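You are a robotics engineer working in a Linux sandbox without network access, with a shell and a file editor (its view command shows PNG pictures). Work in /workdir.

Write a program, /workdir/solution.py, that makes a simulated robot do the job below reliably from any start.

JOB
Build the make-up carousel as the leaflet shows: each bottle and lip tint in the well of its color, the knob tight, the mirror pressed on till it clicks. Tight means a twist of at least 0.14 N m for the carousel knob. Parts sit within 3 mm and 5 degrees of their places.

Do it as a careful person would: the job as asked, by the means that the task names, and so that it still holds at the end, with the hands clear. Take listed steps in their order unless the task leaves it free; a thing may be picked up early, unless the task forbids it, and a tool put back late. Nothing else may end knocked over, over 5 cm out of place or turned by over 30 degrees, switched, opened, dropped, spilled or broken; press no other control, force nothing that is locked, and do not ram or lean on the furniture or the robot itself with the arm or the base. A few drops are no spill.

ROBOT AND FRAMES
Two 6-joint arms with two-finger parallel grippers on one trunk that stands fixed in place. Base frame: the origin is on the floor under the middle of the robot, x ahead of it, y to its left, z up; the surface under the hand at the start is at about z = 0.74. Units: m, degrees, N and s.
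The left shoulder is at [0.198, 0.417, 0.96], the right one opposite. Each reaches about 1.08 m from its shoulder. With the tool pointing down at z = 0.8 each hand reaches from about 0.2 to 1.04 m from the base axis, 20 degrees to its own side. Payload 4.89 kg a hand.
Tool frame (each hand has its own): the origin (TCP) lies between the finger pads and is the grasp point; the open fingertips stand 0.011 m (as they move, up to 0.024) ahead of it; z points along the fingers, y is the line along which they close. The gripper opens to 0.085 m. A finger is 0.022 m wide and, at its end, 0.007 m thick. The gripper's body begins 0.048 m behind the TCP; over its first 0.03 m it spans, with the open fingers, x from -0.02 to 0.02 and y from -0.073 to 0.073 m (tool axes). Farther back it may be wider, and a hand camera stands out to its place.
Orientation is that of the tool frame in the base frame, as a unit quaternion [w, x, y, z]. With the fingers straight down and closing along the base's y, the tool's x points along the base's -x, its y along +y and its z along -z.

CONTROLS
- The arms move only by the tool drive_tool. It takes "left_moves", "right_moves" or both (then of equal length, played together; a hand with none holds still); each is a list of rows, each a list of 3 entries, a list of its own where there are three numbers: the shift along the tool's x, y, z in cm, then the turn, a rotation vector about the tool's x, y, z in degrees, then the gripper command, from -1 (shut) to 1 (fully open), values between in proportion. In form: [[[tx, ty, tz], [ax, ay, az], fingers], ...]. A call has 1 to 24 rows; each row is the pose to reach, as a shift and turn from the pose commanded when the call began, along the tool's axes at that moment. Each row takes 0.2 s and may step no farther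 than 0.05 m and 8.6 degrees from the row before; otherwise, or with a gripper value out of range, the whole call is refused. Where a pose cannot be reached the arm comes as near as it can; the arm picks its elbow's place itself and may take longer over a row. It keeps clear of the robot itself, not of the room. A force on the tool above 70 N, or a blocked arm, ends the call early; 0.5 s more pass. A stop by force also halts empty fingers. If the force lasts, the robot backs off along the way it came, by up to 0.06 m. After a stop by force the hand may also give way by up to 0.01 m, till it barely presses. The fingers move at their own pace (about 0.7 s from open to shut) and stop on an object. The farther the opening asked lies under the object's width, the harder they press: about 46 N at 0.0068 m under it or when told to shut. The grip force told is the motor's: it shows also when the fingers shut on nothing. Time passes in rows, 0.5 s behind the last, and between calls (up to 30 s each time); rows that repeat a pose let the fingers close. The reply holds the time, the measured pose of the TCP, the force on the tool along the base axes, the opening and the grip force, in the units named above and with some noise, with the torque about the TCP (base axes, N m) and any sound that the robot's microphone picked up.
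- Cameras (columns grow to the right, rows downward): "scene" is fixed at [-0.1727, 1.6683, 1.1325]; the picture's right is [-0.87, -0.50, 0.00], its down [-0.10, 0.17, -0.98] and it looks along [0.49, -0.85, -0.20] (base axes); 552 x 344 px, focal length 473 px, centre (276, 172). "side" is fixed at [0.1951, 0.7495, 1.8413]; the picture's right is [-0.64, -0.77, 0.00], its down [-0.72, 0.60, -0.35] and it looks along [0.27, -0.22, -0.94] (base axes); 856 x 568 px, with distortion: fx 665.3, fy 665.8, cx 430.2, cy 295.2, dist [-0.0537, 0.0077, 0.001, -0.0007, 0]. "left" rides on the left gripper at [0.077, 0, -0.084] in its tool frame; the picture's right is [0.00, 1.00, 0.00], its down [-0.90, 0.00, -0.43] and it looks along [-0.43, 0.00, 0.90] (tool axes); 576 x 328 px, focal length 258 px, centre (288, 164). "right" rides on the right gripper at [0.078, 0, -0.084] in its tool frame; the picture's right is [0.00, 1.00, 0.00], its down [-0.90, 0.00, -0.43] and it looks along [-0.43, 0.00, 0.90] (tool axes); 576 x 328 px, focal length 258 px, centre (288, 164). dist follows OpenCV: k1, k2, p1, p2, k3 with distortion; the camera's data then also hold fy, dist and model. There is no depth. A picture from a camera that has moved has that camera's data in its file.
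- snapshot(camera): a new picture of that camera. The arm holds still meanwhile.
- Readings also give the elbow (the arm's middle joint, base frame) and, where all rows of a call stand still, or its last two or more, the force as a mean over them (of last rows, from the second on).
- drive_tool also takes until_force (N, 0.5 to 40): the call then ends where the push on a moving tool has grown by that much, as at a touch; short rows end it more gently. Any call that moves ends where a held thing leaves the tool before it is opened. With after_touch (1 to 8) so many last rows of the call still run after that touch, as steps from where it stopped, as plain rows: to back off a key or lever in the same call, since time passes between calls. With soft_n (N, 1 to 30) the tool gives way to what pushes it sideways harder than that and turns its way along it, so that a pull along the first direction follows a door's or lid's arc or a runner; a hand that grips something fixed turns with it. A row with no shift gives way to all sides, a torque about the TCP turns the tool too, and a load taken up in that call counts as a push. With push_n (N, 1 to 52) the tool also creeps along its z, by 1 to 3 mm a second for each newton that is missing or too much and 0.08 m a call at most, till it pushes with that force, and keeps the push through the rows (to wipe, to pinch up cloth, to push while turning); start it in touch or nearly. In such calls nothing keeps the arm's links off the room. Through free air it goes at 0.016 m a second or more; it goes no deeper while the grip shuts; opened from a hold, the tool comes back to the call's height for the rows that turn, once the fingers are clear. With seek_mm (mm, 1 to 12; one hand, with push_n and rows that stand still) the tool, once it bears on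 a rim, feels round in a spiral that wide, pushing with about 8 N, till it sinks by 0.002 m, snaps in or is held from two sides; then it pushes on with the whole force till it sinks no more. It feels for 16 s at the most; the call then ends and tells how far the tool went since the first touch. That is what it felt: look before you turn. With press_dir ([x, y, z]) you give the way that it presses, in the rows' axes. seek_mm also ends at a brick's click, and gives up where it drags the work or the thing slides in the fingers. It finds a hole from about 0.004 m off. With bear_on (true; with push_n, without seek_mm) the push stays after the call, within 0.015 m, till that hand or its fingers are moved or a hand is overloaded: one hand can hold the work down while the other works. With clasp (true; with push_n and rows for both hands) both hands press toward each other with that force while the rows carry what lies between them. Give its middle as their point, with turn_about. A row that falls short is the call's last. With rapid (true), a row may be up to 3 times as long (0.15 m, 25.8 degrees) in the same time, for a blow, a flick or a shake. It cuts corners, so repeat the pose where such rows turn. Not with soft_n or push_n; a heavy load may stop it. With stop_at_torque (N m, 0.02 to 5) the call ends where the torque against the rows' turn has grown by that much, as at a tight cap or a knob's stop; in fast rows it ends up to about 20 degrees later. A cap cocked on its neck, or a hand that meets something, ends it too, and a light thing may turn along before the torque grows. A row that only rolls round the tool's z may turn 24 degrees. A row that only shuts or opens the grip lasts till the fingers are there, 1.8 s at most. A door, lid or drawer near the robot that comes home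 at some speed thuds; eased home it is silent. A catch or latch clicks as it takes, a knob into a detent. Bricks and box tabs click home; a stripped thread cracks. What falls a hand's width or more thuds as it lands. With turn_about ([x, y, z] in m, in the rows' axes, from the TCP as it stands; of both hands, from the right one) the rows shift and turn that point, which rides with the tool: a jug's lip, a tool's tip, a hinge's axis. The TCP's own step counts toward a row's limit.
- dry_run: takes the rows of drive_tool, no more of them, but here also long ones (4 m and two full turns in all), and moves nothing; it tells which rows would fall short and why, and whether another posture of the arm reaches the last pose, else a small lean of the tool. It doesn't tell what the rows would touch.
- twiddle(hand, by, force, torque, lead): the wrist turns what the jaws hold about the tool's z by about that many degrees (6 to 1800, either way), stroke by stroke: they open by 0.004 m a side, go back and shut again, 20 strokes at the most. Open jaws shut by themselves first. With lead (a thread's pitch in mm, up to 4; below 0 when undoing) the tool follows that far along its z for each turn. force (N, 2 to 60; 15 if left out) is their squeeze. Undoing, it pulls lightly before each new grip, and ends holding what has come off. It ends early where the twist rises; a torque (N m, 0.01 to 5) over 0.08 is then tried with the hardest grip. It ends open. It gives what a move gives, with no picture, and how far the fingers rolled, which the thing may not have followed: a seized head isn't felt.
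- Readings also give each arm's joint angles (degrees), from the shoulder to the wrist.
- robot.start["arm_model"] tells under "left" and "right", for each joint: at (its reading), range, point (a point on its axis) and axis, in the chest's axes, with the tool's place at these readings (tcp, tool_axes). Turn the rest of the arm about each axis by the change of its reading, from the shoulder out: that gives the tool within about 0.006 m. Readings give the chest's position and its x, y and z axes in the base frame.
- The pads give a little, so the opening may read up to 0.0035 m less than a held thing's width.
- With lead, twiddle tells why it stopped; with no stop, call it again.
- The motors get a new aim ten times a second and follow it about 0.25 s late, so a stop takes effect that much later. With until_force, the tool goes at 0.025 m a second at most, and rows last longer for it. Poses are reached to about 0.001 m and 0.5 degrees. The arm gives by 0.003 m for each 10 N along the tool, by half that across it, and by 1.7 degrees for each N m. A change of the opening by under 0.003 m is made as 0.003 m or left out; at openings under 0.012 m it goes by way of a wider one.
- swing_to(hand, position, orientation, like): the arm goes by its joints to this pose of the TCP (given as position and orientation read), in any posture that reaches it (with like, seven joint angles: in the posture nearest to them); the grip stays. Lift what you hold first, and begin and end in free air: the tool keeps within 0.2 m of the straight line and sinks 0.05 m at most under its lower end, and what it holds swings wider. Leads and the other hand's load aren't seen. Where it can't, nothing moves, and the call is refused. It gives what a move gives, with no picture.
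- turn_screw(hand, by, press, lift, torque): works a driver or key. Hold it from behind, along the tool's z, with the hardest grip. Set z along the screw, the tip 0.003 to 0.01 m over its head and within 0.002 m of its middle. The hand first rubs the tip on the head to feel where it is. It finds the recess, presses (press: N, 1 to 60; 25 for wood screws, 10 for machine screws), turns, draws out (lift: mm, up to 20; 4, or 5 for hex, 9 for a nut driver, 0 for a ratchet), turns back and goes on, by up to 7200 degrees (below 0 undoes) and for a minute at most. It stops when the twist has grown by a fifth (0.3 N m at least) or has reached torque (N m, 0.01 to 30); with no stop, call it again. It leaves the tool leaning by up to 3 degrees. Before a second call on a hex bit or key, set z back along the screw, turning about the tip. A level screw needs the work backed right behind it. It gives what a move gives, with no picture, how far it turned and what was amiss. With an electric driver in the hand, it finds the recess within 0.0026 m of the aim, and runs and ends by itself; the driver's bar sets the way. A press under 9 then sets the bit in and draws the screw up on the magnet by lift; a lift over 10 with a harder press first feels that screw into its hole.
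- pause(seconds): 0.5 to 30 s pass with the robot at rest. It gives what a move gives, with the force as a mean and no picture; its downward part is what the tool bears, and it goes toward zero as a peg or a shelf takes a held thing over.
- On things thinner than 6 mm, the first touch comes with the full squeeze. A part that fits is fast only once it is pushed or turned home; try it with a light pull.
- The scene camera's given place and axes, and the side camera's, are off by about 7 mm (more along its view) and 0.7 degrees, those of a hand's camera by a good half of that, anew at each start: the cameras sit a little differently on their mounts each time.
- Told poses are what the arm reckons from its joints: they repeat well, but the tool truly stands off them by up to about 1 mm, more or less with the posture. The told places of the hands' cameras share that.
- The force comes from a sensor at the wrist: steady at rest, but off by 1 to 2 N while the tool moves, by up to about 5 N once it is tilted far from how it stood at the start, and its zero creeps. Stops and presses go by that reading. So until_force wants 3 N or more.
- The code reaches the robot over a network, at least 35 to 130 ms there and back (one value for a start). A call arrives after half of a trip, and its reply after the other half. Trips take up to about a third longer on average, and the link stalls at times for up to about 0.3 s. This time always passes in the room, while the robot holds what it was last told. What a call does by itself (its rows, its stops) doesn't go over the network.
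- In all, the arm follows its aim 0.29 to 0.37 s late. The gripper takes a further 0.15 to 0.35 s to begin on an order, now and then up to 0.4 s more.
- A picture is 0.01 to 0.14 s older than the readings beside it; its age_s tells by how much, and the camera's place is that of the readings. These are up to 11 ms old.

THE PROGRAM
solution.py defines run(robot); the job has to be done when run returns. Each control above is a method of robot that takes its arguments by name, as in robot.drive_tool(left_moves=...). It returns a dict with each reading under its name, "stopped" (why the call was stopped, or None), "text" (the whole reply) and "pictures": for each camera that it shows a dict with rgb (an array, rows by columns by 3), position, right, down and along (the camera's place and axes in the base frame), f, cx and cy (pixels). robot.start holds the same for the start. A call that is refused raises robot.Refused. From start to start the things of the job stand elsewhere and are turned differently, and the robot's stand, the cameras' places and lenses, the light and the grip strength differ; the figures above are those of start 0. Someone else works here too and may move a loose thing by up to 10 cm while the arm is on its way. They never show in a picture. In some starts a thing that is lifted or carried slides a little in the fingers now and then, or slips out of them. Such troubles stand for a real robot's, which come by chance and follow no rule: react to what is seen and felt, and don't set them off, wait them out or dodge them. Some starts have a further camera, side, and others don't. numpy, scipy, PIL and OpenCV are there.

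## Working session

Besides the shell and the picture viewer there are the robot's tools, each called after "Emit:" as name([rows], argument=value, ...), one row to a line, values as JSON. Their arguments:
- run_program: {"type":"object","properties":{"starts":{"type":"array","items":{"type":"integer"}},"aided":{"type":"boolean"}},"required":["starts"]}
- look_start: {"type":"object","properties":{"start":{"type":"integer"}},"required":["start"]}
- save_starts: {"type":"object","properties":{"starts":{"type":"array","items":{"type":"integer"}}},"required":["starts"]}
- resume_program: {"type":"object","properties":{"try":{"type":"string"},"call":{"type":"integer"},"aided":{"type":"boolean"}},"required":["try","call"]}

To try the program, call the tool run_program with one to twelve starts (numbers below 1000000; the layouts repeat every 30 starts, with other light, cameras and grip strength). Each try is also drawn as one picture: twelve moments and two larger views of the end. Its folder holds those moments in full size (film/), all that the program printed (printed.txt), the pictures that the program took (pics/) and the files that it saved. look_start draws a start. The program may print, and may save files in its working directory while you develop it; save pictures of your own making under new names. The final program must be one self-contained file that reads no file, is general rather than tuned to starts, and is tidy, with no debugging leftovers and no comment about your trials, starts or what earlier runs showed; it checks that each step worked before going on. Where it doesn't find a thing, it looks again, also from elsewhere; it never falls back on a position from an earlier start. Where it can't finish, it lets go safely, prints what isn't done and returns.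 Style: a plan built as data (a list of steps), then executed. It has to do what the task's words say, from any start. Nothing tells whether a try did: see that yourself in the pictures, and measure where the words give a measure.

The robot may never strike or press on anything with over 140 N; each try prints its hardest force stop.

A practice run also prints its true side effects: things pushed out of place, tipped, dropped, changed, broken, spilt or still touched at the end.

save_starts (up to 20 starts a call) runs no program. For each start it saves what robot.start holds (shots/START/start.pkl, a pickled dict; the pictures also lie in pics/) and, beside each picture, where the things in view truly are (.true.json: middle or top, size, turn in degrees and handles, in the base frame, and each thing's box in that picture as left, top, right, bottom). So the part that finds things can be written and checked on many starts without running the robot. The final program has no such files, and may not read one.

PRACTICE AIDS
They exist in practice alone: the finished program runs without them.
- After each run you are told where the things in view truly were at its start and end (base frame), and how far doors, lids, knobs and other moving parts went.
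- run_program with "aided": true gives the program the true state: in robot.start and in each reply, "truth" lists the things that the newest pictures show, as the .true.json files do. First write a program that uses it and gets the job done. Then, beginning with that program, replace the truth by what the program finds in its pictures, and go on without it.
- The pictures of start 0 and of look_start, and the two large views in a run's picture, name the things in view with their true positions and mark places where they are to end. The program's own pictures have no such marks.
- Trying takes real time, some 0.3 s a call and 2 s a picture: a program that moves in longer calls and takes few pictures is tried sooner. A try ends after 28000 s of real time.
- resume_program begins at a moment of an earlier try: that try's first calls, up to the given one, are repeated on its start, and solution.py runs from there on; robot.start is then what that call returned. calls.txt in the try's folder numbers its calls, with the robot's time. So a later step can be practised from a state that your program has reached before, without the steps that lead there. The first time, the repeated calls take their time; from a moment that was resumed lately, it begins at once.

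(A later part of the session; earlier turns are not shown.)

```bash
cd /workdir && cat src/k_work.py src/l_plan.py
```

```text
# ---------------------------------------------------------------------------
# Taking parts and putting them in their places
# ---------------------------------------------------------------------------

TOUCH, LIGHT_TOUCH, HELD_PUSH, FINGERTIP_PUSH = 5.0, 3.5, 32.0, 52.0
STRADDLE = 16 * MM
CREEP = 1 * MM
LOOK_HEIGHT = 0.03
TOLERANCE = 3 * MM
ATTEMPTS = 10
AWKWARD = 100.0
UNMOVED = ("foot", *STANDS)
STROKES, TIGHT = 20, 0.21
WELL_PLAY = 1.0
DIPS = [np.zeros(3)] * 2 + [toward(137.5 * k) * 0.45 * k ** 0.5 * MM for k in range(1, 14)]


@dataclass(frozen=True)
class Step:
    """A part and its seat, in millimetres and degrees in the frame of its host.

    entry: the height at which its underside first meets the host; bite: how far it then goes in freely, if not
    all the way.
    yaw: its turn, if that matters; like: the part that it is to be turned like.
    finish: what is done once it is in. spare: how far above its seat it is let go.
    stretch: how widely it is moved along its x and y to find the way in.
    """
    kind: str
    host: str
    height: float
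    entry: float
    at: tuple = (0.0, 0.0)
    yaw: float = None
    like: str = None
    finish: str = "leave"
    bite: float = None
    spare: float = 0.0
    stretch: tuple = (1.0, 1.0)

    def seat(self, scene):
        host = scene.one(self.host).pose
        axes = scene.one(self.like).pose.R if self.like else host.R @ turn(z=self.yaw or 0.0)
        return Pose(host @ (np.append(self.at, self.height) * MM), axes)

    @property
    def depth(self):
        return (self.entry - self.height) * MM

    def landings(self, scene):
        seat, rise = self.seat(scene).raised(self.spare * MM), self.depth - self.spare * MM + LOOK_HEIGHT
        yaws = range(0, 180, 45) if self.like and self.finish == "press" else [0]
        return [Landing(seat @ Pose(R=turn(z=yaw)), rise, AWKWARD * (yaw > 0), 40.0 * bool(self.like)) for yaw in yaws]

    def suits(self, grasp):
        """A part to be screwed on has to be held on the tool's axis."""
        return self.finish != "screw" or (grasp.tool.axis[2] < -0.999 and np.hypot(*grasp.tool.p[:2]) < 0.1 * MM)


class Fitting:
    """The last stretch of a held part's way, from just over its host to its seat."""

    def __init__(self, step, transfer, lookout):
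        self.step, self.transfer, self.lookout, self.scene = step, transfer, lookout, lookout.scene
        self.hand, self.thing = transfer.hand, transfer.hand.load
        self.spin = step.seat(self.scene).inverse @ transfer.goal.raised(-step.spare * MM)
        self.deck = self.scene.top_deck()
        self.marks = [self.scene.one("large tier")] if step.finish == "align" else []
        self.marks += [self.deck] + ([self.scene.one("knob")] if step.host == "knob" else [])
        self.views, self.clicks = [], self.hand.clicks

    @property
    def seat(self):
        return self.step.seat(self.scene) @ self.spin

    def tool_at(self, height):
        """Where the tool is when the part is that high over its seat."""
        return self.seat.raised(height) @ self.hand.grip.inverse

    @property
    def height(self):
        return self.hand.pose.p[2] - self.tool_at(0.0).p[2]

    @property
    def hover(self):
        return self.tool_at(self.step.depth + LOOK_HEIGHT)

    def arrive(self):
        lowest = self.tool_at(self.step.spare * MM if self.hand.load else 0.0)
        if not self.hand.travel_over(lowest, self.hover.p[2] - lowest.p[2]):
            raise Setback(f"no way to the {self.step.host}")

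    def withdraw(self):
        hand = self.hand
        hand.drive(straight(hand.pose, hand.pose.raised(max(0.0, self.hover.p[2] - hand.pose.p[2])), 0.02))

    def look(self, **options):
        """Brings the load and the carousel up to date, and tells whether the carousel seems to be gone."""
        lookout = self.lookout
        self.views.append(self.hand.look())
        lookout.follow_load(self.hand, self.views[-1], **options)
        scores = [lookout.follow_host(mark, self.views, self.thing)
                  for mark in self.marks if lookout.showing(self.views, mark, SHOWN)]
        return max(scores, default=SEEN) < SEEN

    @property
    def hides_deck(self):
        return not self.lookout.showing([self.hand.sight(self.hand.pose)], self.deck, WELL_SHOWN)

    def line_up(self):
        hand = self.hand
        if self.step.host in ("foot", "knob") or self.hides_deck:
            self.views += hand.look_from_both_sides(self.deck)
            hand.move(self.hover)
        if self.look() and self.lookout.doubt_carousel():
            raise Setback("the carousel is no longer where it was")
        if hand.pose.gap(self.hover)[0] > 8 * MM:
            self.arrive()
            self.look()
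        if hand.lower(self.tool_at(self.step.depth + 4 * MM), TOUCH) > SEATED:
            self.gauge()
        self.look()

    def gauge(self):
        """Feels how low the part hangs in the fingers by setting it on the rim beside its opening."""
        hand, depth = self.hand, self.step.depth
        aside = toward(heading_of(hand.pose.R) + 90) * 4.5 * MM
        self.withdraw()
        hand.move(self.hover.moved(aside))
        if hand.lower(self.tool_at(depth - 9 * MM).moved(aside), LIGHT_TOUCH, 2 * CREEP) > SEATED:
            print("gauge", mm(depth - self.height))
            hand.grip = hand.pose.inverse @ self.thing.pose.raised(depth - self.height)
        hand.move(hand.pose.raised(depth + 6 * MM - self.height))

    def find_way_in(self):
        """Dips the part into its opening, a little to one side and another where it catches."""
        hand, depth = self.hand, self.step.depth
        bite, overshoot = (self.step.bite * MM, 0.0) if self.step.bite else (depth, 5 * MM)
        for count, dip in enumerate(DIPS):
            offset = self.seat.R[:, :2] @ (dip[:2] * self.step.stretch)
            hand.move(self.tool_at(depth + 2.5 * MM).moved(offset))
            left = hand.lower(self.tool_at(depth - bite - overshoot).moved(offset), LIGHT_TOUCH, CREEP) - overshoot
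            print("dip", mm(left))
            if abs(left) < min(bite / 2, TOLERANCE):
                return
            print("caught", mm(self.height - depth))
            self.views = []
            if abs(self.height - depth) > 2.5 * MM or count % 5 == 2:
                self.gauge()
                if self.hides_deck:
                    self.withdraw()
                    self.line_up()
            else:
                hand.move(hand.pose.raised(5 * MM))
            self.look(trust=1.0)
        raise Setback(f"the {self.step.kind} does not go in")

    def leave(self):
        return True

    def sink(self):
        """Lowers the part to its seat, and presses it there if it stops short."""
        hand, spare = self.hand, self.step.spare * MM
        goal = hand.pose.raised(spare - self.height)
        if self.height > spare + 8 * MM:
            hand.lower(goal.raised(4 * MM), TOUCH)
        hand.lower(goal.raised(0.0 if spare else -5 * MM), LIGHT_TOUCH, CREEP)
        print(self.step.kind, "touch", mm(self.height))
        if self.height > spare + SEATED:
            hand.press_down(goal, HELD_PUSH)
            print(self.step.kind, "pressed", mm(self.height))
        return True

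    def align(self):
        """Turns the small tier like the large one by the part that is held in its well."""
        hand, tier = self.hand, self.scene.one(self.step.host)
        error = turn_of(self.scene.one("large tier").pose.R @ tier.pose.R.T)[2]
        print("align", round(error, 1))
        if abs(error) > 2.5:
            start, reach = hand.pose, np.clip(error + WELL_PLAY * np.sign(error), -15, 15)
            hand.drive([start.turned(turn(z=angle), tier.pose.p) for angle in np.linspace(0, reach, 10)[1:]], until_force=4.0)
            turned = turn_of(hand.pose.R @ start.R.T)[2]
            self.scene.relocate(tier, tier.pose @ Pose(R=turn(z=turned - np.clip(turned, -WELL_PLAY, WELL_PLAY))))
        return True

    def push(self):
        """Starts a tight part on the post and sends it home with the fingertips."""
        self.sink()
        self.let_go()
        return self.push_home()

    def press(self):
        """Presses the part onto its pin, and tells whether it has clicked."""
        self.hand.lower(self.tool_at(-3 * MM), LIGHT_TOUCH, CREEP)
        print("press touch", mm(self.height))
        if self.hand.press_down(self.tool_at(-2 * MM), HELD_PUSH) < 2 * MM and self.hand.clicks == self.clicks:
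            raise Setback(f"the {self.step.kind} has missed its pin")
        return self.hand.clicks > self.clicks

    def push_home(self):
        """Pushes on the part's top with the fingertips, which straddle the post if it is on that."""
        hand, opening = self.hand, STRADDLE if self.step.host == "foot" else 0.0
        for _ in range(4):
            tool = Planner(hand, self.thing).push(self.seat, opening, self.step.depth + LOOK_HEIGHT)
            if tool is None:
                break
            hand.grip = tool.inverse @ self.seat
            hand.jaws(opening)
            if not hand.travel_over(tool, self.step.depth + LOOK_HEIGHT):
                continue
            hand.lower(tool.raised(-3 * MM), TOUCH)
            print("push touch", mm(self.height))
            hand.press_down(tool.raised(-3 * MM), FINGERTIP_PUSH)
            print("pushed", mm(self.height))
            self.thing.pose = hand.pose @ hand.grip
            self.withdraw()
            return self.step.finish != "press" or hand.clicks > self.clicks
        return False

    def screw(self):
        """Runs the knob down its thread stroke by stroke and tightens it."""
        hand = self.hand
        hand.lower(self.tool_at(SEATED), 3.0, CREEP)
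        hand.load, self.thing.pose = None, self.seat
        for _ in range(STROKES):
            if hand.roll_left < 60:
                self.regrip()
            pace = ROW_ROLL if self.height > 2 * MM else 15.0
            print("stroke", mm(self.height), hand.roll_left, hand.twist)
            if hand.roll(hand.roll_left, pace, push_n=3, stop_at_torque=0.08)["stopped"] and self.tighten():
                return True
        return False

    def regrip(self):
        """Takes a new hold with the wrist rolled back, and tells the twist felt with open fingers."""
        hand = self.hand
        held, back = hand.pose, hand.roll_left - 2 * ROLL_LIMIT
        hand.jaws(self.transfer.release)
        hand.roll(back, ROW_ROLL)
        hand.drive([held @ Pose(R=turn(z=back))] * 2)
        idle = hand.twist
        hand.grasp(self.thing, self.transfer.grasp.width)
        return idle

    def tighten(self):
        """Turns on in small steps while the twist grows, bearing down so that the foot stays; tells if it is tight."""
        hand, idle = self.hand, self.regrip()
        for count in range(16):
            hand.roll(3.0, 3.0, push_n=15)
            twist = hand.twist - idle
            print("twist", hand.twist, idle)
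            if twist > TIGHT or twist < 0.01 * (count - 2):
                break
        hand.drive([hand.pose] * 4, push_n=1)
        return twist > TIGHT

    def take_again(self):
        """Takes a new hold of the part where it has stayed."""
        hand = self.hand
        hand.grip = self.transfer.grasp.tool.inverse
        self.arrive()
        hand.lower(self.tool_at(self.thing.pose.p[2] - self.seat.p[2]), TOUCH)
        hand.grasp(self.thing, self.transfer.grasp.width)
        hand.load = self.thing

    def let_go(self):
        self.hand.load = None
        self.hand.jaws(self.transfer.release)
        self.withdraw()

    def carry_out(self, *actions):
        """Does these and then the step's finish, lets go, and tells whether the finish was felt to work."""
        done = False
        try:
            for action in actions:
                action()
            done = getattr(self, self.step.finish)()
        except Setback:
            if self.hand.load and not self.hand.is_empty:
                self.withdraw()
                raise
        self.let_go()
        return done

    def send_home(self, is_down):
        """Works once more on a part that leans, or has stayed high, or has not been felt to hold."""
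        if is_down or self.step.finish == "screw":
            return self.carry_out(self.take_again)
        if self.step.host in ("foot", "knob"):
            return self.push_home()
        return self.carry_out(self.take_again, self.withdraw, self.line_up, self.find_way_in)

    def complete(self):
        """Puts the part in and makes sure by pictures that it sits; one that has stayed high is sent home again."""
        thing, lookout = self.thing, self.lookout
        self.arrive()
        done = self.carry_out(self.line_up, self.find_way_in)
        for tries_left in (2, 1, 0):
            drop = np.clip(thing.pose.p[2] - self.seat.p[2], 0.0, self.step.depth)
            thing.host, thing.pose = self.scene.one(self.step.host), self.seat.raised(drop)
            seen = lookout.find_on_seat(self.hand, thing, drop)
            print("seated", thing.kind, round(seen.score, 2), mm(seen.pose.p - self.seat.p), mm(drop), done)
            height, thing.pose = seen.pose.p[2] - self.seat.p[2], self.seat
            if seen.score < SEEN or flat_distance(seen.pose.p, self.seat.p) > TOLERANCE:
                return lookout.find_off_seat(thing, seen, done and drop < self.step.spare * MM + TOLERANCE)
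            if thing.kind in LARGE_PARTS:
                thing.pose = Pose(self.seat.p, turn_onto(seen.pose.axis, UP) @ seen.pose.R)
            is_down = done and height < (SEATED if tries_left else TOLERANCE)
            if is_down and (seen.pose.tilt < 2.5 or not tries_left):
                return None
            if tries_left:
                thing.pose = thing.pose.raised(height)
                done = self.send_home(is_down)
        raise Failure(f"the {thing.kind} does not go home")


class Builder:
    def __init__(self, robot):
        self.robot, self.scene = robot, Scene()
        self.hands = left, right = [Hand(robot, side, self.scene) for side in ("left", "right")]
        left.partner, right.partner = right, left
        self.lookout = Lookout(self.scene, self.hands)
        self.transfer, self.moved_aside = None, []

    def direct(self, step, thing, without=(), limit=np.inf):
        """The best transfer straight to the seat, sparing the second hand where the first does well."""
        options = []
        for hand in self.hands:
            if not options or options[0].cost > 25:
                options += filter(None, [Planner(hand, thing, without).transfer(step.landings(self.scene), step.suits)])
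        return min((option for option in options if option.cost < limit), default=None,
                   key=lambda option: option.cost + 15 * (not option.hand.camera.calibrated))

    def detours(self, thing):
        """Transfers to free spots on the tray."""
        for hand in self.hands:
            planner = Planner(hand, thing)
            yield from itertools.islice(filter(None, map(planner.transfer, planner.rests())), 4)

    def moves(self, step, thing):
        """What may be moved to get the thing to its seat, the surest first: each with its transfer, and whether that
        ends on the seat."""
        detours, seat = [], step.seat(self.scene)
        for limit in (np.inf,) if thing in self.moved_aside else (AWKWARD, np.inf):
            for transfer in itertools.islice(iter(lambda: self.direct(step, thing, (), limit), None), ATTEMPTS):
                yield thing, transfer, True
            detours = detours or list(self.detours(thing))
            for transfer in detours:
                if self.direct(step, Thing(thing.kind, self.scene.at_rest(transfer.goal)), [thing], limit):
                    yield thing, transfer, False
        neighbours = sorted((other for other in self.scene.loose()
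                             if other not in (thing, *self.moved_aside) and other.kind not in UNMOVED),
                            key=lambda other: min(flat_distance(other.middle, thing.middle),
                                                  flat_distance(other.middle, seat.p) - 0.07))[:3]
        for count, other in enumerate(neighbours):
            if self.direct(step, thing, neighbours[:count + 1]):
                yield from ((other, transfer, False) for transfer in self.detours(other))
        yield from ((thing, transfer, False) for transfer in detours)
        yield from ((other, transfer, False) for other in neighbours for transfer in self.detours(other))

    def attempt(self, step):
        """Moves one part, and tells whether that has brought the step's part to its seat."""
        scene, lookout = self.scene, self.lookout
        lookout.find(step.kind)
        thing = min(scene.loose(step.kind),
                    key=lambda each: (flat_distance(each.middle, scene.one("foot").pose.p) > SHAPES["large tier"].radius,
                                      each.pose.tilt > 2, flat_distance(each.middle, self.hands[0].arm.base)))
        if thing.pose.tilt > 2 or thing.score < DOUBTFUL or thing.kind in ("bearing", "knob"):
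            lookout.inspect(thing)
        for mover, transfer, ends_on_seat in self.moves(step, thing):
            if self.approach(transfer):
                self.take(mover, transfer)
                if ends_on_seat:
                    Fitting(step, transfer, lookout).complete()
                elif self.set_down(transfer.goal):
                    self.moved_aside.append(mover)
                else:
                    raise Setback(f"no way to set the {mover.kind} down")
                return ends_on_seat
        raise Failure(f"there is no way to take the {thing.kind}")

    def approach(self, transfer):
        """Brings the open hand over the place where it is to grasp, if there is a way."""
        hand, tool = transfer.hand, transfer.source @ transfer.grasp.tool
        self.lookout.calibrate(hand)
        hand.asked = transfer.opening
        return hand.travel_over(tool, HOVER)

    def take(self, thing, transfer):
        hand, grasp, lookout = transfer.hand, transfer.grasp, self.lookout
        self.transfer, thing.pose = transfer, transfer.source
        views = [hand.look(), *hand.look_from_both_sides(thing)]
        lookout.confirm(thing, views)
        for other in lookout.audit(views, thing):
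            raise Setback(f"the {other.kind} is no longer where it was")
        tool = thing.pose @ grasp.tool
        hand.move(tool.raised(HOVER))
        if hand.lower(tool.raised(2 * MM), TOUCH + 2) > 2 * MM:
            hand.shunned.append(tool)
            lookout.lose(thing)
            raise Setback(f"something is in the way of the {thing.kind}")
        views.append(hand.look())
        lookout.confirm(thing, views)
        transfer.source = thing.pose
        is_flat = (thing.pose @ thing.shape.cloud)[:, 2].max() < self.scene.ground(thing.middle) + 6 * MM
        hand.move((thing.pose @ grasp.tool).raised(-MM * is_flat))
        off = (thing.pose @ grasp.tool).inverse @ hand.pose.p
        try:
            hand.grasp(thing, grasp.width)
        except Setback:
            lookout.lose(thing)
            raise
        hand.load, hand.grip = thing, Pose(-off * [1, 0, 1]) @ grasp.tool.inverse
        hand.move(hand.pose.raised(0.025), step=0.01)
        lookout.follow_load(hand, hand.look())

    def let_go(self, rise):
        hand = self.transfer.hand
        hand.load = None
        hand.jaws(max(hand.asked, self.transfer.release))
        hand.drive(straight(hand.pose, hand.pose.raised(rise), 0.02))

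    def set_down(self, pose):
        """Leaves the load in that pose on what bears it there, if there is a way."""
        hand = self.transfer.hand
        thing, tool = hand.load, pose @ hand.grip.inverse
        if not hand.travel_over(tool, 0.04):
            return False
        hand.lower(tool.raised(4 * MM), TOUCH)
        hand.lower(tool.raised(-5 * MM), 3.0, CREEP)
        self.let_go(HOVER)
        thing.pose = self.scene.at_rest(pose)
        return True

    def put_back(self):
        """Lays the load where it was taken from, or else in the same way on a free spot of the tray."""
        hand, source = self.transfer.hand, self.transfer.source
        thing, planner = hand.load, Planner(hand, hand.load)
        spots = itertools.product(self.scene.free_spots(thing, hand.arm.base, 6), range(0, 360, 45))
        for pose in [source] + [self.scene.on_ground(thing.shape, Pose(spot, turn(z=yaw) @ source.R))
                                for spot, yaw in spots]:
            tool = pose @ hand.grip.inverse
            if (hand.can_take(tool)
                    and planner.room_cost(tool, self.transfer.grasp.width, self.transfer.opening, HOVER) < np.inf):
                self.transfer.release = self.transfer.opening
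                if self.set_down(pose):
                    return self.lookout.lose(thing)
        raise Failure(f"there is no room to put the {thing.kind} down")

    def recover(self):
        """Gets the working hand empty and clear after a setback."""
        if self.transfer:
            hand = self.transfer.hand
            for _ in range(3):
                with contextlib.suppress(Setback):
                    if hand.load and not hand.is_empty:
                        self.put_back()
            if hand.load and not hand.is_empty:
                raise Failure(f"the {hand.load.kind} cannot be put down")
            if hand.load:
                self.lookout.lose(hand.load)
            self.let_go(0.03)
            self.transfer = None

    def clear_hands(self):
        with contextlib.suppress(Setback, Failure):
            self.recover()
            for hand in self.hands:
                hand.park()

    def survey(self):
        for tries_left in (2, 1, 0):
            try:
                return self.lookout.survey()
            except Setback as setback:
                if not tries_left:
                    raise
                print(f"Looking again: {setback}.")

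    def perform(self, step):
        self.moved_aside.clear()
        for hand in self.hands:
            hand.shunned.clear()
        for _ in range(ATTEMPTS):
            try:
                done = self.attempt(step)
                self.transfer = None
                if done:
                    return
            except Setback as setback:
                print(f"Trying again: {setback}.")
                self.recover()
        raise Failure(f"the {step.kind} could not be put in its place")


# ---------------------------------------------------------------------------
# The job, in the leaflet's order
# ---------------------------------------------------------------------------

POST_TOP = 160.5

PLAN = [
    Step("bearing", "foot", 20.0, POST_TOP, finish="push", bite=5.0, spare=117.0),
    Step("large tier", "foot", 29.3, POST_TOP, finish="sink", bite=5.0),
    *[Step("divider", "large tier", PLATE, 16.5, toward(yaw)[:2] * SLOT_RADIUS, yaw, stretch=(3.5, 0.6))
      for yaw in (0, 90, 180, 270)],
    *[Step(f"{colour} bottle", "large tier", PLATE, 16.0, WELLS[colour]) for colour in BOTTLES],
    Step("spacer", "foot", 62.5, POST_TOP, finish="sink", bite=5.0),
    Step("small tier", "foot", 109.0, POST_TOP, like="large tier", finish="sink", bite=5.0),
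    Step("washer", "foot", 147.2, POST_TOP, finish="sink", bite=5.0, spare=5.8),
    Step("knob", "foot", 150.7, POST_TOP, finish="screw", bite=3.4),
    *[Step(f"{colour} tint", "small tier", PLATE, 16.0, WELLS[colour], finish="align") for colour in TINTS],
    Step("mirror", "knob", 20.1, 29.3, like="small tier", finish="press", bite=4.5),
]


def run(robot):
    builder, to_do = Builder(robot), list(PLAN)
    try:
        builder.survey()
        while to_do:
            builder.perform(to_do[0])
            to_do.pop(0)
    except (Setback, Failure) as trouble:
        print(f"Stopping: {trouble}. Not done: {', '.join(step.kind for step in to_do)}.")
    builder.clear_hands()
```

```bash
cd /workdir && ./lg 042_start105 200 | sed -n '2,24p;376,475p'
```

```text
seen bearing 0.85 [0.26,-0.16,0.37] [0,0,0] t0
take #69 bearing left c20 lean 15 world 15/15 tip [-4.0,2.0,4.0] gap 6
seen bearing 0.89 [0.27,0.05,-0.76] [0,0,0] t0
#76 uf7.0 z=774.8 F=[1.0,0.8,1.4] w=59.1 | 
seen bearing 0.81 [0.06,0.08,-0.32] [0,0,0] t0
load p26 0.52 [-2.13,0.17,0.49] [-0.2,-1.3,0] w44.4 TRUE [2.0,1.0,-1.0] t0/2
#83 { z=888.5 F=[0.6,0.9,0.9] w=18.4 | r 8: the held thing left the tool; the commanded pose is now the measured one
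> Trying again: the bearing has slipped out of the fingers.
seen bearing 0.69 [0.16,0.33,0.59] [0,0,0] t0
take #105 bearing left c8 lean 15 world 15/15 tip [0,0,0] gap 6
seen bearing 0.64 [-1.21,-0.36,-2.11] [0,0,0] t0
#112 uf7.0 z=778.0 F=[0.3,1.3,1.5] w=59.1 | 
seen bearing 0.48 [-0.03,-0.04,0.04] [0,0,0] t0
> missed 0
! take the fingers have missed the bearing
> Trying again: the fingers have missed the bearing.
seen bearing 0.83 [0.4,0.47,0.74] [0,0,0] t0
take #137 bearing left c20 lean 15 world 15/15 tip [-2.0,4.0,4.0] gap 6
seen bearing 0.87 [0.3,0.14,-0.79] [0,0,0] t0
#144 uf7.0 z=774.8 F=[0.4,1.2,1.2] w=60.0 | 
seen bearing 0.84 [-0.05,-0.01,0.38] [0,0,0] t0
load p47 0.69 [0.06,0.49,0.12] [0,0,0] w47.6 TRUE [0,-1.0,0] t0/0
load p50 0.58 [0.15,-0.2,0.23] [-0.1,0,-0.3] w47.6 TRUE [0,0,-1.0] t0/0
#841 uf3.0 z=931.8 F=[0.5,0.2,1.1] w=29.7 | r 4 (right hand): TOUCH
> stroke 6.2 163.9 -0.04
#842 {'push_n': 3,'stop_at_torque': 0.08 z=931.7 F=[-0.4,0.8,3.0] w=29.7 | 
> missed 0
host small tier 0.76 [0.9,-0.03,-0.11] [0,0,0.3]
host small tier 0.8 [-0.21,-0.29,0.01] [0,0,0.1]
> seated knob 0.16 [-6.0,1.5,-8.0] 0 False
> Trying again: the knob is not on its seat.
seen knob 0.80 [-0.45,0.3,-0.34] [0,0,0] t0
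take #892 knob right c28 lean 0 world 0/0 tip [0,0,3.0] gap 6
seen knob 0.78 [0.81,-0.39,0.72] [0,0,0] t0
#899 uf7.0 z=776.4 F=[0.7,-0.2,0.7] w=42.1 | 
seen knob 0.79 [0.42,0.15,-1.11] [0,0,0] t0
load p260 0.75 [0.03,-0.14,0.09] [0,0,0] w29.7 
load p263 0.69 [0.02,0.01,0.1] [0,0,0] w29.7 
host small tier 0.81 [0.1,0.04,0.02] [0,0,0]
#913 uf5.0 z=938.9 F=[0.1,-0.2,-0.3] w=29.7 | 
load p264 0.68 [0.01,-0.02,0.06] [0,0,0] w29.7 
host small tier 0.81 [0,-0.01,0.03] [0,0,0]
#916 uf3.5 z=932.7 F=[-0.8,-1.0,1.0] w=29.7 | r 6 (right hand): TOUCH
> dip 1.2
#917 uf3.0 z=932.7 F=[0.5,0,0.9] w=29.7 | r 4 (right hand): TOUCH
> stroke 7.6 164.1 -0.02
#918 {'push_n': 3,'stop_at_torque': 0.08 z=932.2 F=[1.1,-0.1,3.2] w=29.7 | 
> stroke 7.5 330.1 -0.03
#923 {'push_n': 3,'stop_at_torque': 0.08 z=931.3 F=[0.9,-0.3,1.7] w=29.7 | 
> stroke 5.9 330.1 -0.05
#928 {'push_n': 3,'stop_at_torque': 0.08 z=929.9 F=[0.6,-0.3,1.4] w=29.7 | 
> stroke 5.3 329.9 -0.04
#933 {'push_n': 3,'stop_at_torque': 0.08 z=929.2 F=[0.6,-0.5,3.4] w=29.7 | 
> stroke 3.9 329.9 -0.03
#938 {'push_n': 3,'stop_at_torque': 0.08 z=927.7 F=[1.5,2.4,3.4] w=29.7 | 
> stroke 3.4 329.9 -0.06
#943 {'push_n': 3,'stop_at_torque': 0.08 z=927.1 F=[-0.1,-3.5,3.1] w=29.7 | 
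> stroke 2.3 330.0 -0.01
#948 {'push_n': 3,'stop_at_torque': 0.08 z=926.3 F=[0.5,-0.5,0.9] w=29.7 | r 15 (right hand): the torque grew by the amount asked; the commanded pose is now the measured one
#953 {'push_n': 15 z=926.4 F=[-0.4,-1.3,10.9] w=29.7 | 
> twist 0.15 -0.02
#954 {'push_n': 15 z=926.4 F=[-1.1,-0.5,12.3] w=29.7 | 
> twist 0.15 -0.02
#955 {'push_n': 15 z=926.4 F=[-1.9,-1.2,13.8] w=29.7 | 
> twist 0.22 -0.02
#956 {'push_n': 1 z=926.4 F=[0,-0.1,0.7] w=29.7 | 
host small tier 0.75 [0.37,-0.56,-0.07] [0,0,0]
> seated knob 0.75 [-0.4,-0.1,0.1] 0 True
CP 14 call 964 t=1460 cpu=182 pic=267 pink tint
take #970 pink tint left c4 lean 15 world 15/15 tip [0,0,40.0] gap 6
seen pink tint 0.89 [0.09,0.21,0.35] [0,0,0] t0
#977 uf7.0 z=812.2 F=[0.1,0.6,1.0] w=29.9 | 
seen pink tint 0.88 [-0.04,-0.05,0.04] [0,0,0] t0
load p272 0.77 [-0.12,0,-0.13] [0,0,0] w17.9 TRUE [0,-1.0,0] t1/0
load p273 0.72 [-0.04,-0.07,-0.03] [0,0,0] w17.9 TRUE [0,-1.0,0] t0/0
host large tier 0.83 [0.34,-0.88,-0.2] [-0.1,0,-0.3]
host small tier 0.81 [-0.5,0.38,-0.02] [0,0,0]
#986 uf5.0 z=940.1 F=[0.3,1.3,1.0] w=17.9 | 
load p274 0.71 [0,0.15,-0.01] [0,0,-0.1] w17.9 TRUE [0,0,0] t0/0
host large tier 0.84 [0.4,-0.41,-0.04] [0,0,-0.1]
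host small tier 0.82 [-0.36,0.33,0.07] [0,0,0]
#989 uf3.5 z=924.9 F=[0,0.8,1.4] w=17.9 | r 19: TOUCH
> dip -0.5
> align 1.0
host small tier 0.82 [-0.02,0.08,-0.11] [0,0,-0.2]
> seated pink tint 0.72 [0.3,-0.1,-0.5] 0 True
CP 15 call 997 t=1515 cpu=188 pic=277 orange tint
seen orange tint 0.77 [0.02,0.09,-0.9] [-0.3,-0.1,-0.4] t90
take #1012 orange tint right c35 lean 45 world 45/45 tip [0,0,49.0] gap 6
seen orange tint 0.81 [-0.15,-0.02,-0.24] [0,-1.9,0] t88
#1020 uf7.0 z=778.3 F=[0.8,-2.6,1.1] w=29.9 | 
seen orange tint 0.82 [0.31,0.04,-0.36] [0,0.4,0] t88
load p285 0.86 [-0.06,-0.32,-0.01] [0.2,0,-0.2] w17.9 TRUE [0,-1.0,-2.0] t90/88
load p286 0.74 [0.04,0.2,0.01] [-0.1,0,-0.1] w17.7 TRUE [1.0,1.0,-1.0] t2/0
host small tier 0.7 [-0.1,0.16,0.34] [-0.2,0,-0.2]
#1030 uf5.0 z=943.2 F=[1.3,1.6,2.1] w=17.7 | 
load p287 0.78 [0.06,-0.14,0.02] [0.1,0,0.1] w17.7 TRUE [0,1.0,-1.0] t2/0
host small tier 0.65 [-0.06,-0.03,0.14] [0,0,0]
#1033 uf3.5 z=928.8 F=[1.3,2.0,3.8] w=17.7 | r 17 (right hand): TOUCH
> dip -0.1
> align 0.7
host small tier 0.65 [0.04,0.38,0.32] [-0.7,0,-0.7]
> seated orange tint 0.77 [-0.8,-0.3,-0.2] 0 True
CP 16 call 1041 t=1590 cpu=202 pic=290 purple tint
take #1047 purple tint left c8 lean 23 world 23/22 tip [-2.0,8.0,43.0] gap 6
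seen purple tint 0.86 [0.02,0.15,-0.01] [0,0,0] t0
#1054 uf7.0 z=814.8 F=[-0.5,0.2,1.0] w=30.4 | 
seen purple tint 0.83 [-0.03,0.08,-0.02] [0,0,0] t0
load p295 0.78 [-0.09,-0.13,-0.05] [0,0,0] w17.9 TRUE [0,0,0] t0/0
load p296 0.69 [-0.08,0.22,-0.01] [0,0,-0.1] w17.9 TRUE [0,0,-1.0] t0/0
host small tier 0.79 [-0.41,-0.26,0.55] [0.1,0,0.4]
#1063 uf5.0 z=941.8 F=[-0.5,0.6,1.1] w=17.9 | 
load p297 0.66 [-0.01,0.13,0.03] [0,0,0] w17.9 TRUE [0,0,-1.0] t0/0
host small tier 0.77 [-0.01,-0.05,-0.28] [0,0,0.1]
#1066 uf3.5 z=927.6 F=[-0.6,0.6,2.3] w=17.9 | r 17: TOUCH
> dip 0.5
> align 0.2
host small tier 0.76 [0,0.08,-0.38] [0.2,0,0.4]
> seated purple tint 0.72 [0.4,0,-0.9] 0.5 True
CP 17 call 1074 t=1640 cpu=206 pic=300 brown tint
take #1076 brown tint left c1 lean 7 world 8/7 tip [0,0,30.0] gap 6
seen brown tint 0.80 [-0.29,0.31,0.59] [0,0,0] t0
#1083 uf7.0 z=802.9 F=[-0.4,-0.2,0.4] w=30.4 | 
```

```bash
cd /workdir && cat src/g_hand.py
```

```text
# ---------------------------------------------------------------------------
# Moving a hand
# ---------------------------------------------------------------------------

ROW_SHIFT, ROW_TURN, ROW_ROLL, MAX_ROWS = 0.04, 8.0, 23.5, 22
ROLL_LIMIT = 165.0
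TRANSIT_HEIGHT, CARRY_SHIFT = 0.076, 0.025
# How far a load's way may bend aside so that it stays low.
BOWS = (0.0, 0.05, -0.05, 0.1, -0.1, 0.15, -0.15)
SEATED = 1.5 * MM
# The shares of a thing's edges from which on a picture tells of it, and is worth taking.
SHOWN, WELL_SHOWN = 0.29, 0.33
# Steps for a second look: how far aside, back and up.
SIDE_STEPS = [(0.04, 0, 0), (0.04, 0, 0.025), (0.025, 0, 0), (0.05, 0, 0.05), (0.09, 0, 0.025), (0.05, 0.08, 0),
              (0.14, 0, 0.025), (0.14, 0.05, 0), (0.05, 0.16, 0), (0.2, 0.04, 0), (0.2, 0.1, 0)]


class Setback(Exception):
    """An attempt that went wrong; the step may be tried again."""


class Failure(Exception):
    """A step that cannot be done."""


def straight(start, goal, step=ROW_SHIFT):
    distance, angle = start.gap(goal)
    count = max(1, int(np.ceil(max(distance / step, angle / ROW_TURN))))
    return [start.blend(goal, (k + 1) / count) for k in range(count)]


def through(poses, step=ROW_SHIFT):
    """Rows along straight lines from the first pose through all the others."""
    return [row for a, b in itertools.pairwise(poses) if max(a.gap(b)) > 1e-6
            for row in straight(a, b, step)] or [poses[-1]]


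def bowed(path, depth):
    """The path, bent aside by that much in its middle."""
    aside = unit(np.cross(UP, path[-1].p - path[0].p)) * depth
    return [pose.moved(aside * abs(np.sin(angle)) ** 0.7) for pose, angle in zip(path, np.linspace(0, np.pi, len(path)))]


class Hand:
    def __init__(self, robot, side, scene):
        self.robot, self.side, self.scene = robot, side, scene
        self.arm = Kinematics(robot.start, side)
        self.partner = None
        self.asked = FULL_OPENING
        self.load, self.grip, self.last_down = None, None, UP
        self.clicks, self.shunned, self.has_lost_hold = 0, [], False
        self.read(robot.start)
        self.camera = Camera(robot.start["pictures"][side], self.pose)
        outward = -self.arm.sense
        self.rest = Pose(self.arm.base + toward(42 * outward) * 0.44 + UP * 0.15, tool_axes(55 * outward))
        self.bulk_at_rest = np.array([self.rest.p, self.rest.p + UP * self.arm.TOOL,
                                      self.arm.base + toward(-48 * outward) * 0.06])

    def read(self, reply):
        w, x, y, z = reply[f"{self.side}_orientation"]
        self.pose = Pose(reply[f"{self.side}_position"], Rotation.from_quat([x, y, z, w]).as_matrix())
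        self.opening = reply[f"{self.side}_width"]
        self.roll_left = ROLL_LIMIT + self.arm.sense * -reply[f"{self.side}_joint angles"][-1]
        self.force = np.array(reply[f"{self.side}_contact_force"])
        self.twist = reply[f"{self.side}_ft_torque"][2]
        self.clicks += any(sound in reply["text"].partition("heard:")[2] for sound in ("click", "snap"))
        self.has_lost_hold |= "left the tool" in reply["text"]
        if self.load:
            self.load.pose = self.pose @ self.grip
        return reply

    @property
    def is_empty(self):
        return self.has_lost_hold or self.opening < 1.5 * MM

    def rows(self, path):
        jaws = float(np.clip(2 * self.asked / FULL_OPENING - 1, -1, 1))
        rows, last = [], np.zeros(3)
        for step in (self.pose.inverse @ pose for pose in path):
            rotation = turn_of(step.R)
            last = min(rotation, rotation - 360 * unit(rotation), key=lambda each: np.linalg.norm(each - last))
            rows.append([(step.p * 100).tolist(), last.tolist(), jaws])
        return {f"{self.side}_moves": rows}

    def play(self, rows, **options):
        try:
            reply = self.read(self.robot.drive_tool(**self.rows(rows), **options))
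        except self.robot.Refused as refusal:
            raise Setback(f"a move was refused: {refusal}") from refusal
        if self.load and self.is_empty:
            raise Setback(f"the {self.load.kind} has slipped out of the fingers")
        return reply

    def drive(self, path, **options):
        """Plays the poses as rows and returns the last reply, which tells of any stop."""
        for first in range(0, len(path), MAX_ROWS):
            rows = path[first:first + MAX_ROWS]
            rows = straight(self.pose, rows[0], 0.048)[:-1] + rows
            reply = self.play(rows, **options)
            if reply["stopped"]:
                break
        return reply

    def follow(self, path):
        """Plays a path through free air."""
        reply = self.drive(path + path[-1:])
        distance, angle = self.pose.gap(path[-1])
        if reply["stopped"] or distance > 0.006 or angle > 2.5:
            raise Setback(f"the {self.side} arm fell short: {reply['stopped'] or 'out of reach'}")

    def move(self, *goals, step=ROW_SHIFT):
        self.follow(through([self.pose, *goals], step))

    def lower(self, goal, force, step=5 * MM):
        """Goes down to the goal until something pushes back, and tells how far above it the hand is."""
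        self.drive(straight(self.pose, goal, step), until_force=force)
        return self.pose.p[2] - goal.p[2]

    def press_down(self, goal, limit):
        """Pushes down to the goal or till the push reaches the limit, eases off, and tells how far above it the hand is.

        The arm is springy, so its aim runs ahead of it while it pushes.
        """
        idle, aim = self.force[2], self.pose.p[2]
        for _ in range(16):
            way, spare = self.pose.p[2] - goal.p[2], limit - (self.force[2] - idle)
            if way < 0.5 * MM or spare < 3:
                break
            way = np.clip(way, 3 * MM, 0.04 if spare < 40 else 0.01)
            aim -= way
            if self.drive(straight(self.pose, self.pose.raised(-way), 3 * MM), until_force=min(spare, 40.0))["stopped"]:
                return self.pose.p[2] - goal.p[2]
        self.drive([self.pose.raised(self.pose.p[2] - aim)] * 2)
        return self.pose.p[2] - goal.p[2]

    def jaws(self, opening):
        self.asked = opening
        self.drive([self.pose])
        self.has_lost_hold = False

    def grasp(self, thing, width):
        self.jaws(0.0)
        if self.opening > width + MM:
            print("slow", mm(self.opening))
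            self.drive([self.pose] * 3)
        if not 0.9 * width - 1.5 * MM < self.opening < width + 2.5 * MM:
            print("missed", mm(self.opening))
            raise Setback(f"the fingers have missed the {thing.kind}")
        self.last_down = -self.pose.R[2]

    def slides(self):
        """The sideways shifts by which its weight may have drawn the load along the pads before it was stood up."""
        down = -self.pose.R[2]
        ways = np.linspace(self.last_down, down, int(angle_between(down, self.last_down) / 11), endpoint=False)
        return [self.pose.R @ unit(way * [1, 0, 1]) * length * MM for way in ways for length in np.arange(3, 25, 1.5)]

    def roll(self, degrees, step, **options):
        """Turns the tool about its own axis, clockwise as seen from behind it, as far as one call goes."""
        count = max(1, int(np.ceil(abs(degrees) / step)))
        turns = (degrees * np.arange(1, count + 1) / count)[:MAX_ROWS]
        return self.play([self.pose @ Pose(R=turn(z=each)) for each in turns], **options)

    def sight(self, pose):
        return Sight(self.camera, pose, self.opening, self.load, self.grip)

    def look(self):
        picture = self.robot.snapshot(camera=self.side)["pictures"][self.side]
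        return View(picture["rgb"], self.camera, self.pose, self.opening, self.load, self.grip)

    def look_from_both_sides(self, subject):
        """Pictures of a thing from the left and the right of where the hand is, as far as there is room."""
        home, solids, views = self.pose, self.solids(), []
        obstacles = self.scene.obstacles([self.load], home.p)
        around = [other.placed for other in self.scene.besides(subject, self.load)]
        needed, way_back = min(0.008, clearance(solids, home, obstacles) - MM), []
        for side in (-90, 90):
            for aside, back, rise in SIDE_STEPS:
                shift = toward(heading_of(home.R) + side) * aside - toward(heading_of(home.R)) * back
                way = [home.raised(rise), home.raised(rise).moved(shift)]
                if (self.can_take(way[1]) and outline(self.sight(way[1]), subject, around, 6.0).share > WELL_SHOWN
                        and all(clearance(solids, pose, obstacles) >= needed for pose in through(way, 0.01))):
                    self.move(*way_back, *way)
                    views.append(self.look())
                    way_back = way[:1] if rise or back else []
                    break
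        if way_back:
            self.move(*way_back)
        return views

    def solids(self):
        """The gripper and its load in the tool frame."""
        load = [(self.grip, self.load.shape.pieces)] if self.load else []
        return Solids((Pose(), gripper_pieces(self.opening)), *load)

    def demands(self, pose):
        """What a pose costs the arm, and how far it goes beyond its limits or too near the table, the leaflet or the
        other arm; below zero it does not."""
        strain, roll, joints = self.arm.solve(pose)
        points = np.concatenate([joints, pose.p[..., None, :]], -2)
        room = np.min([joints[..., 2].min(-1) - self.scene.level - 0.08,
                       self.scene.leaflet.query(joints, distance_upper_bound=0.1)[0].min(-1) - 0.08,
                       np.linalg.norm(points[..., None, :] - self.partner.bulk_at_rest, axis=-1).min((-1, -2)) - 0.24], 0)
        return 20 * strain ** 2 + np.abs(roll) / 90, np.maximum(strain - 1, -room / 0.04)

    def effort(self, pose):
        cost, excess = self.demands(pose)
        return np.where(excess < 0, cost, np.inf)

    def can_take(self, pose, slack=0.0):
        return self.demands(pose)[1] < slack

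    def shuns(self, pose):
        """Whether a pose lies near one to which no way was found."""
        return np.any([(np.linalg.norm(pose.p - other.p, axis=-1) < 0.03) & ((pose.R * other.R).sum((-1, -2)) > 2.88)
                       for other in self.shunned], 0)

    def swing(self, start, goal):
        """Rows that swing the wrist round the arm's base and roll the tool within its range."""
        ends = []
        for pose in (start, goal):
            wrist = self.arm.wrist_centre(pose) - self.arm.base
            radius, swing, heading = np.hypot(wrist[0], wrist[1]), bearing_of(wrist), heading_of(pose.R)
            middle = swing - self.arm.sense * np.degrees(np.arcsin(min(1, self.arm.OFFSET / radius)))
            ends.append([radius, swing, middle + wrap(heading - middle), pose.p[2]])
        ends = np.array(ends)
        tilts = [Pose(R=turn(z=-end[2]) @ pose.R) for end, pose in zip(ends, (start, goal))]
        poses = []
        for share in np.linspace(0, 1, 81):
            radius, swing, heading, height = ends[0] + (ends[1] - ends[0]) * share
            axes = turn(z=heading) @ tilts[0].blend(tilts[1], share).R
            point = self.arm.base + toward(swing) * radius + self.arm.TOOL * axes[:, 2]
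            poses.append(Pose([point[0], point[1], height], axes))
        rows = [start]
        for pose, after in itertools.pairwise(poses):
            distance, angle = rows[-1].gap(after)
            if distance > ROW_SHIFT or angle > ROW_TURN:
                rows.append(pose)
        return rows[1:] + [goal]

    def within_reach(self, pose):
        """The pose, drawn in toward the base as far as the arm needs."""
        inward = -toward(bearing_of(self.arm.wrist_centre(pose) - self.arm.base))
        for pull in np.arange(0.0, 0.2, 0.01):
            if self.arm.solve(pose.moved(inward * pull))[0] < 1.1:
                return pose.moved(inward * pull)
        return pose

    def route(self, goal):
        """The lowest free way to the goal: up, across and down. None if there is none."""
        margin = 0.024 if self.load else 0.012
        solids, obstacles, ends = self.solids(), self.scene.obstacles([self.load]), (self.pose, goal)
        room = [clearance(solids, end, obstacles, margin + MM) - MM for end in ends]
        floor = self.scene.level + (TRANSIT_HEIGHT if flat_distance(self.pose.p, goal.p) > 0.03 else 0.003)
        slack = 0.15 + max(0.0, *(self.demands(end)[1] for end in ends))

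        def is_free(pose):
            needed = min(margin, *(free + 0.3 * pose.gap(end)[0] for free, end in zip(room, ends)))
            return (self.can_take(pose, slack) and solids.lowest(pose) > floor
                    and clearance(solids, pose, obstacles, margin) >= needed - 1e-6)

        for height in min(self.pose.p[2], goal.p[2]) + np.arange(0.0, 0.42, 0.01 if self.load else 0.02):
            a, b = (self.within_reach(end.raised(max(0.0, height - end.p[2]))) for end in ends)
            if is_free(a) and is_free(b) and all(
                    clearance(solids, pose, obstacles) >= min(free, 0.004)
                    for leg, free in zip(([self.pose, a], [b, goal]), room) for pose in through(leg, 0.015)):
                swing = [a, *self.swing(a, b)]
                for across in (bowed(swing, depth) for depth in (BOWS if self.load else BOWS[:1])):
                    fine = through(across, 0.02)
                    if all(map(is_free, fine[len(fine) // 2:] + fine[:len(fine) // 2])):
                        return through([self.pose, *across, goal], CARRY_SHIFT if self.load else ROW_SHIFT)
        return None

    def reaches(self, path):
        """Asks the robot whether its own body is in the way."""
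        picks = np.unique(np.linspace(0, len(path) - 1, 16).round().astype(int))
        try:
            reply = self.robot.dry_run(**self.rows([path[i] for i in picks]))
        except self.robot.Refused:
            return True
        return "fall short" not in reply["text"]

    def travel(self, goal, then=()):
        """Goes to the goal if there is a way, and one on from there through the further poses."""
        if goal is not self.rest:
            self.partner.park()
        path = self.route(goal)
        if path is None or not self.reaches(path + through([goal, *then])):
            return False
        self.follow(path)
        return True

    def travel_over(self, pose, rise):
        """Goes to that height over a pose if there is a way, also down to it; if not, the pose is shunned."""
        found = self.travel(pose.raised(rise), then=[pose])
        if not found:
            self.shunned.append(pose)
        return found

    def park(self):
        if self.pose.gap(self.rest)[0] > 0.02 and not self.travel(self.rest):
            raise Setback(f"no way to park the {self.side} arm")

    def view(self, target, distance, heading, lean, spread=90):
        """A picture of the target, taken as nearly as can be from the direction asked, or None."""
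        solids, obstacles = self.solids(), self.scene.obstacles([self.load], target)
        options = sorted(itertools.product(range(-spread, spread + 1, 15), range(-30, 46, 5)),
                         key=lambda option: 0.3 * abs(option[0]) + abs(option[1] - lean))
        poses = (Pose(target, tool_axes(heading + side, tilt)) @ Pose(-(CAMERA_ON_TOOL @ (UP * (distance + back))))
                 for side, tilt in options for back in (0.0, 0.02, 0.06))
        free = (pose for pose in poses if self.can_take(pose) and clearance(solids, pose, obstacles) > 0.015
                and solids.lowest(pose) > self.scene.level + TRANSIT_HEIGHT)
        for pose in itertools.islice(free, 0, 70, 7):
            if self.travel(pose):
                return self.look()
        return None
```

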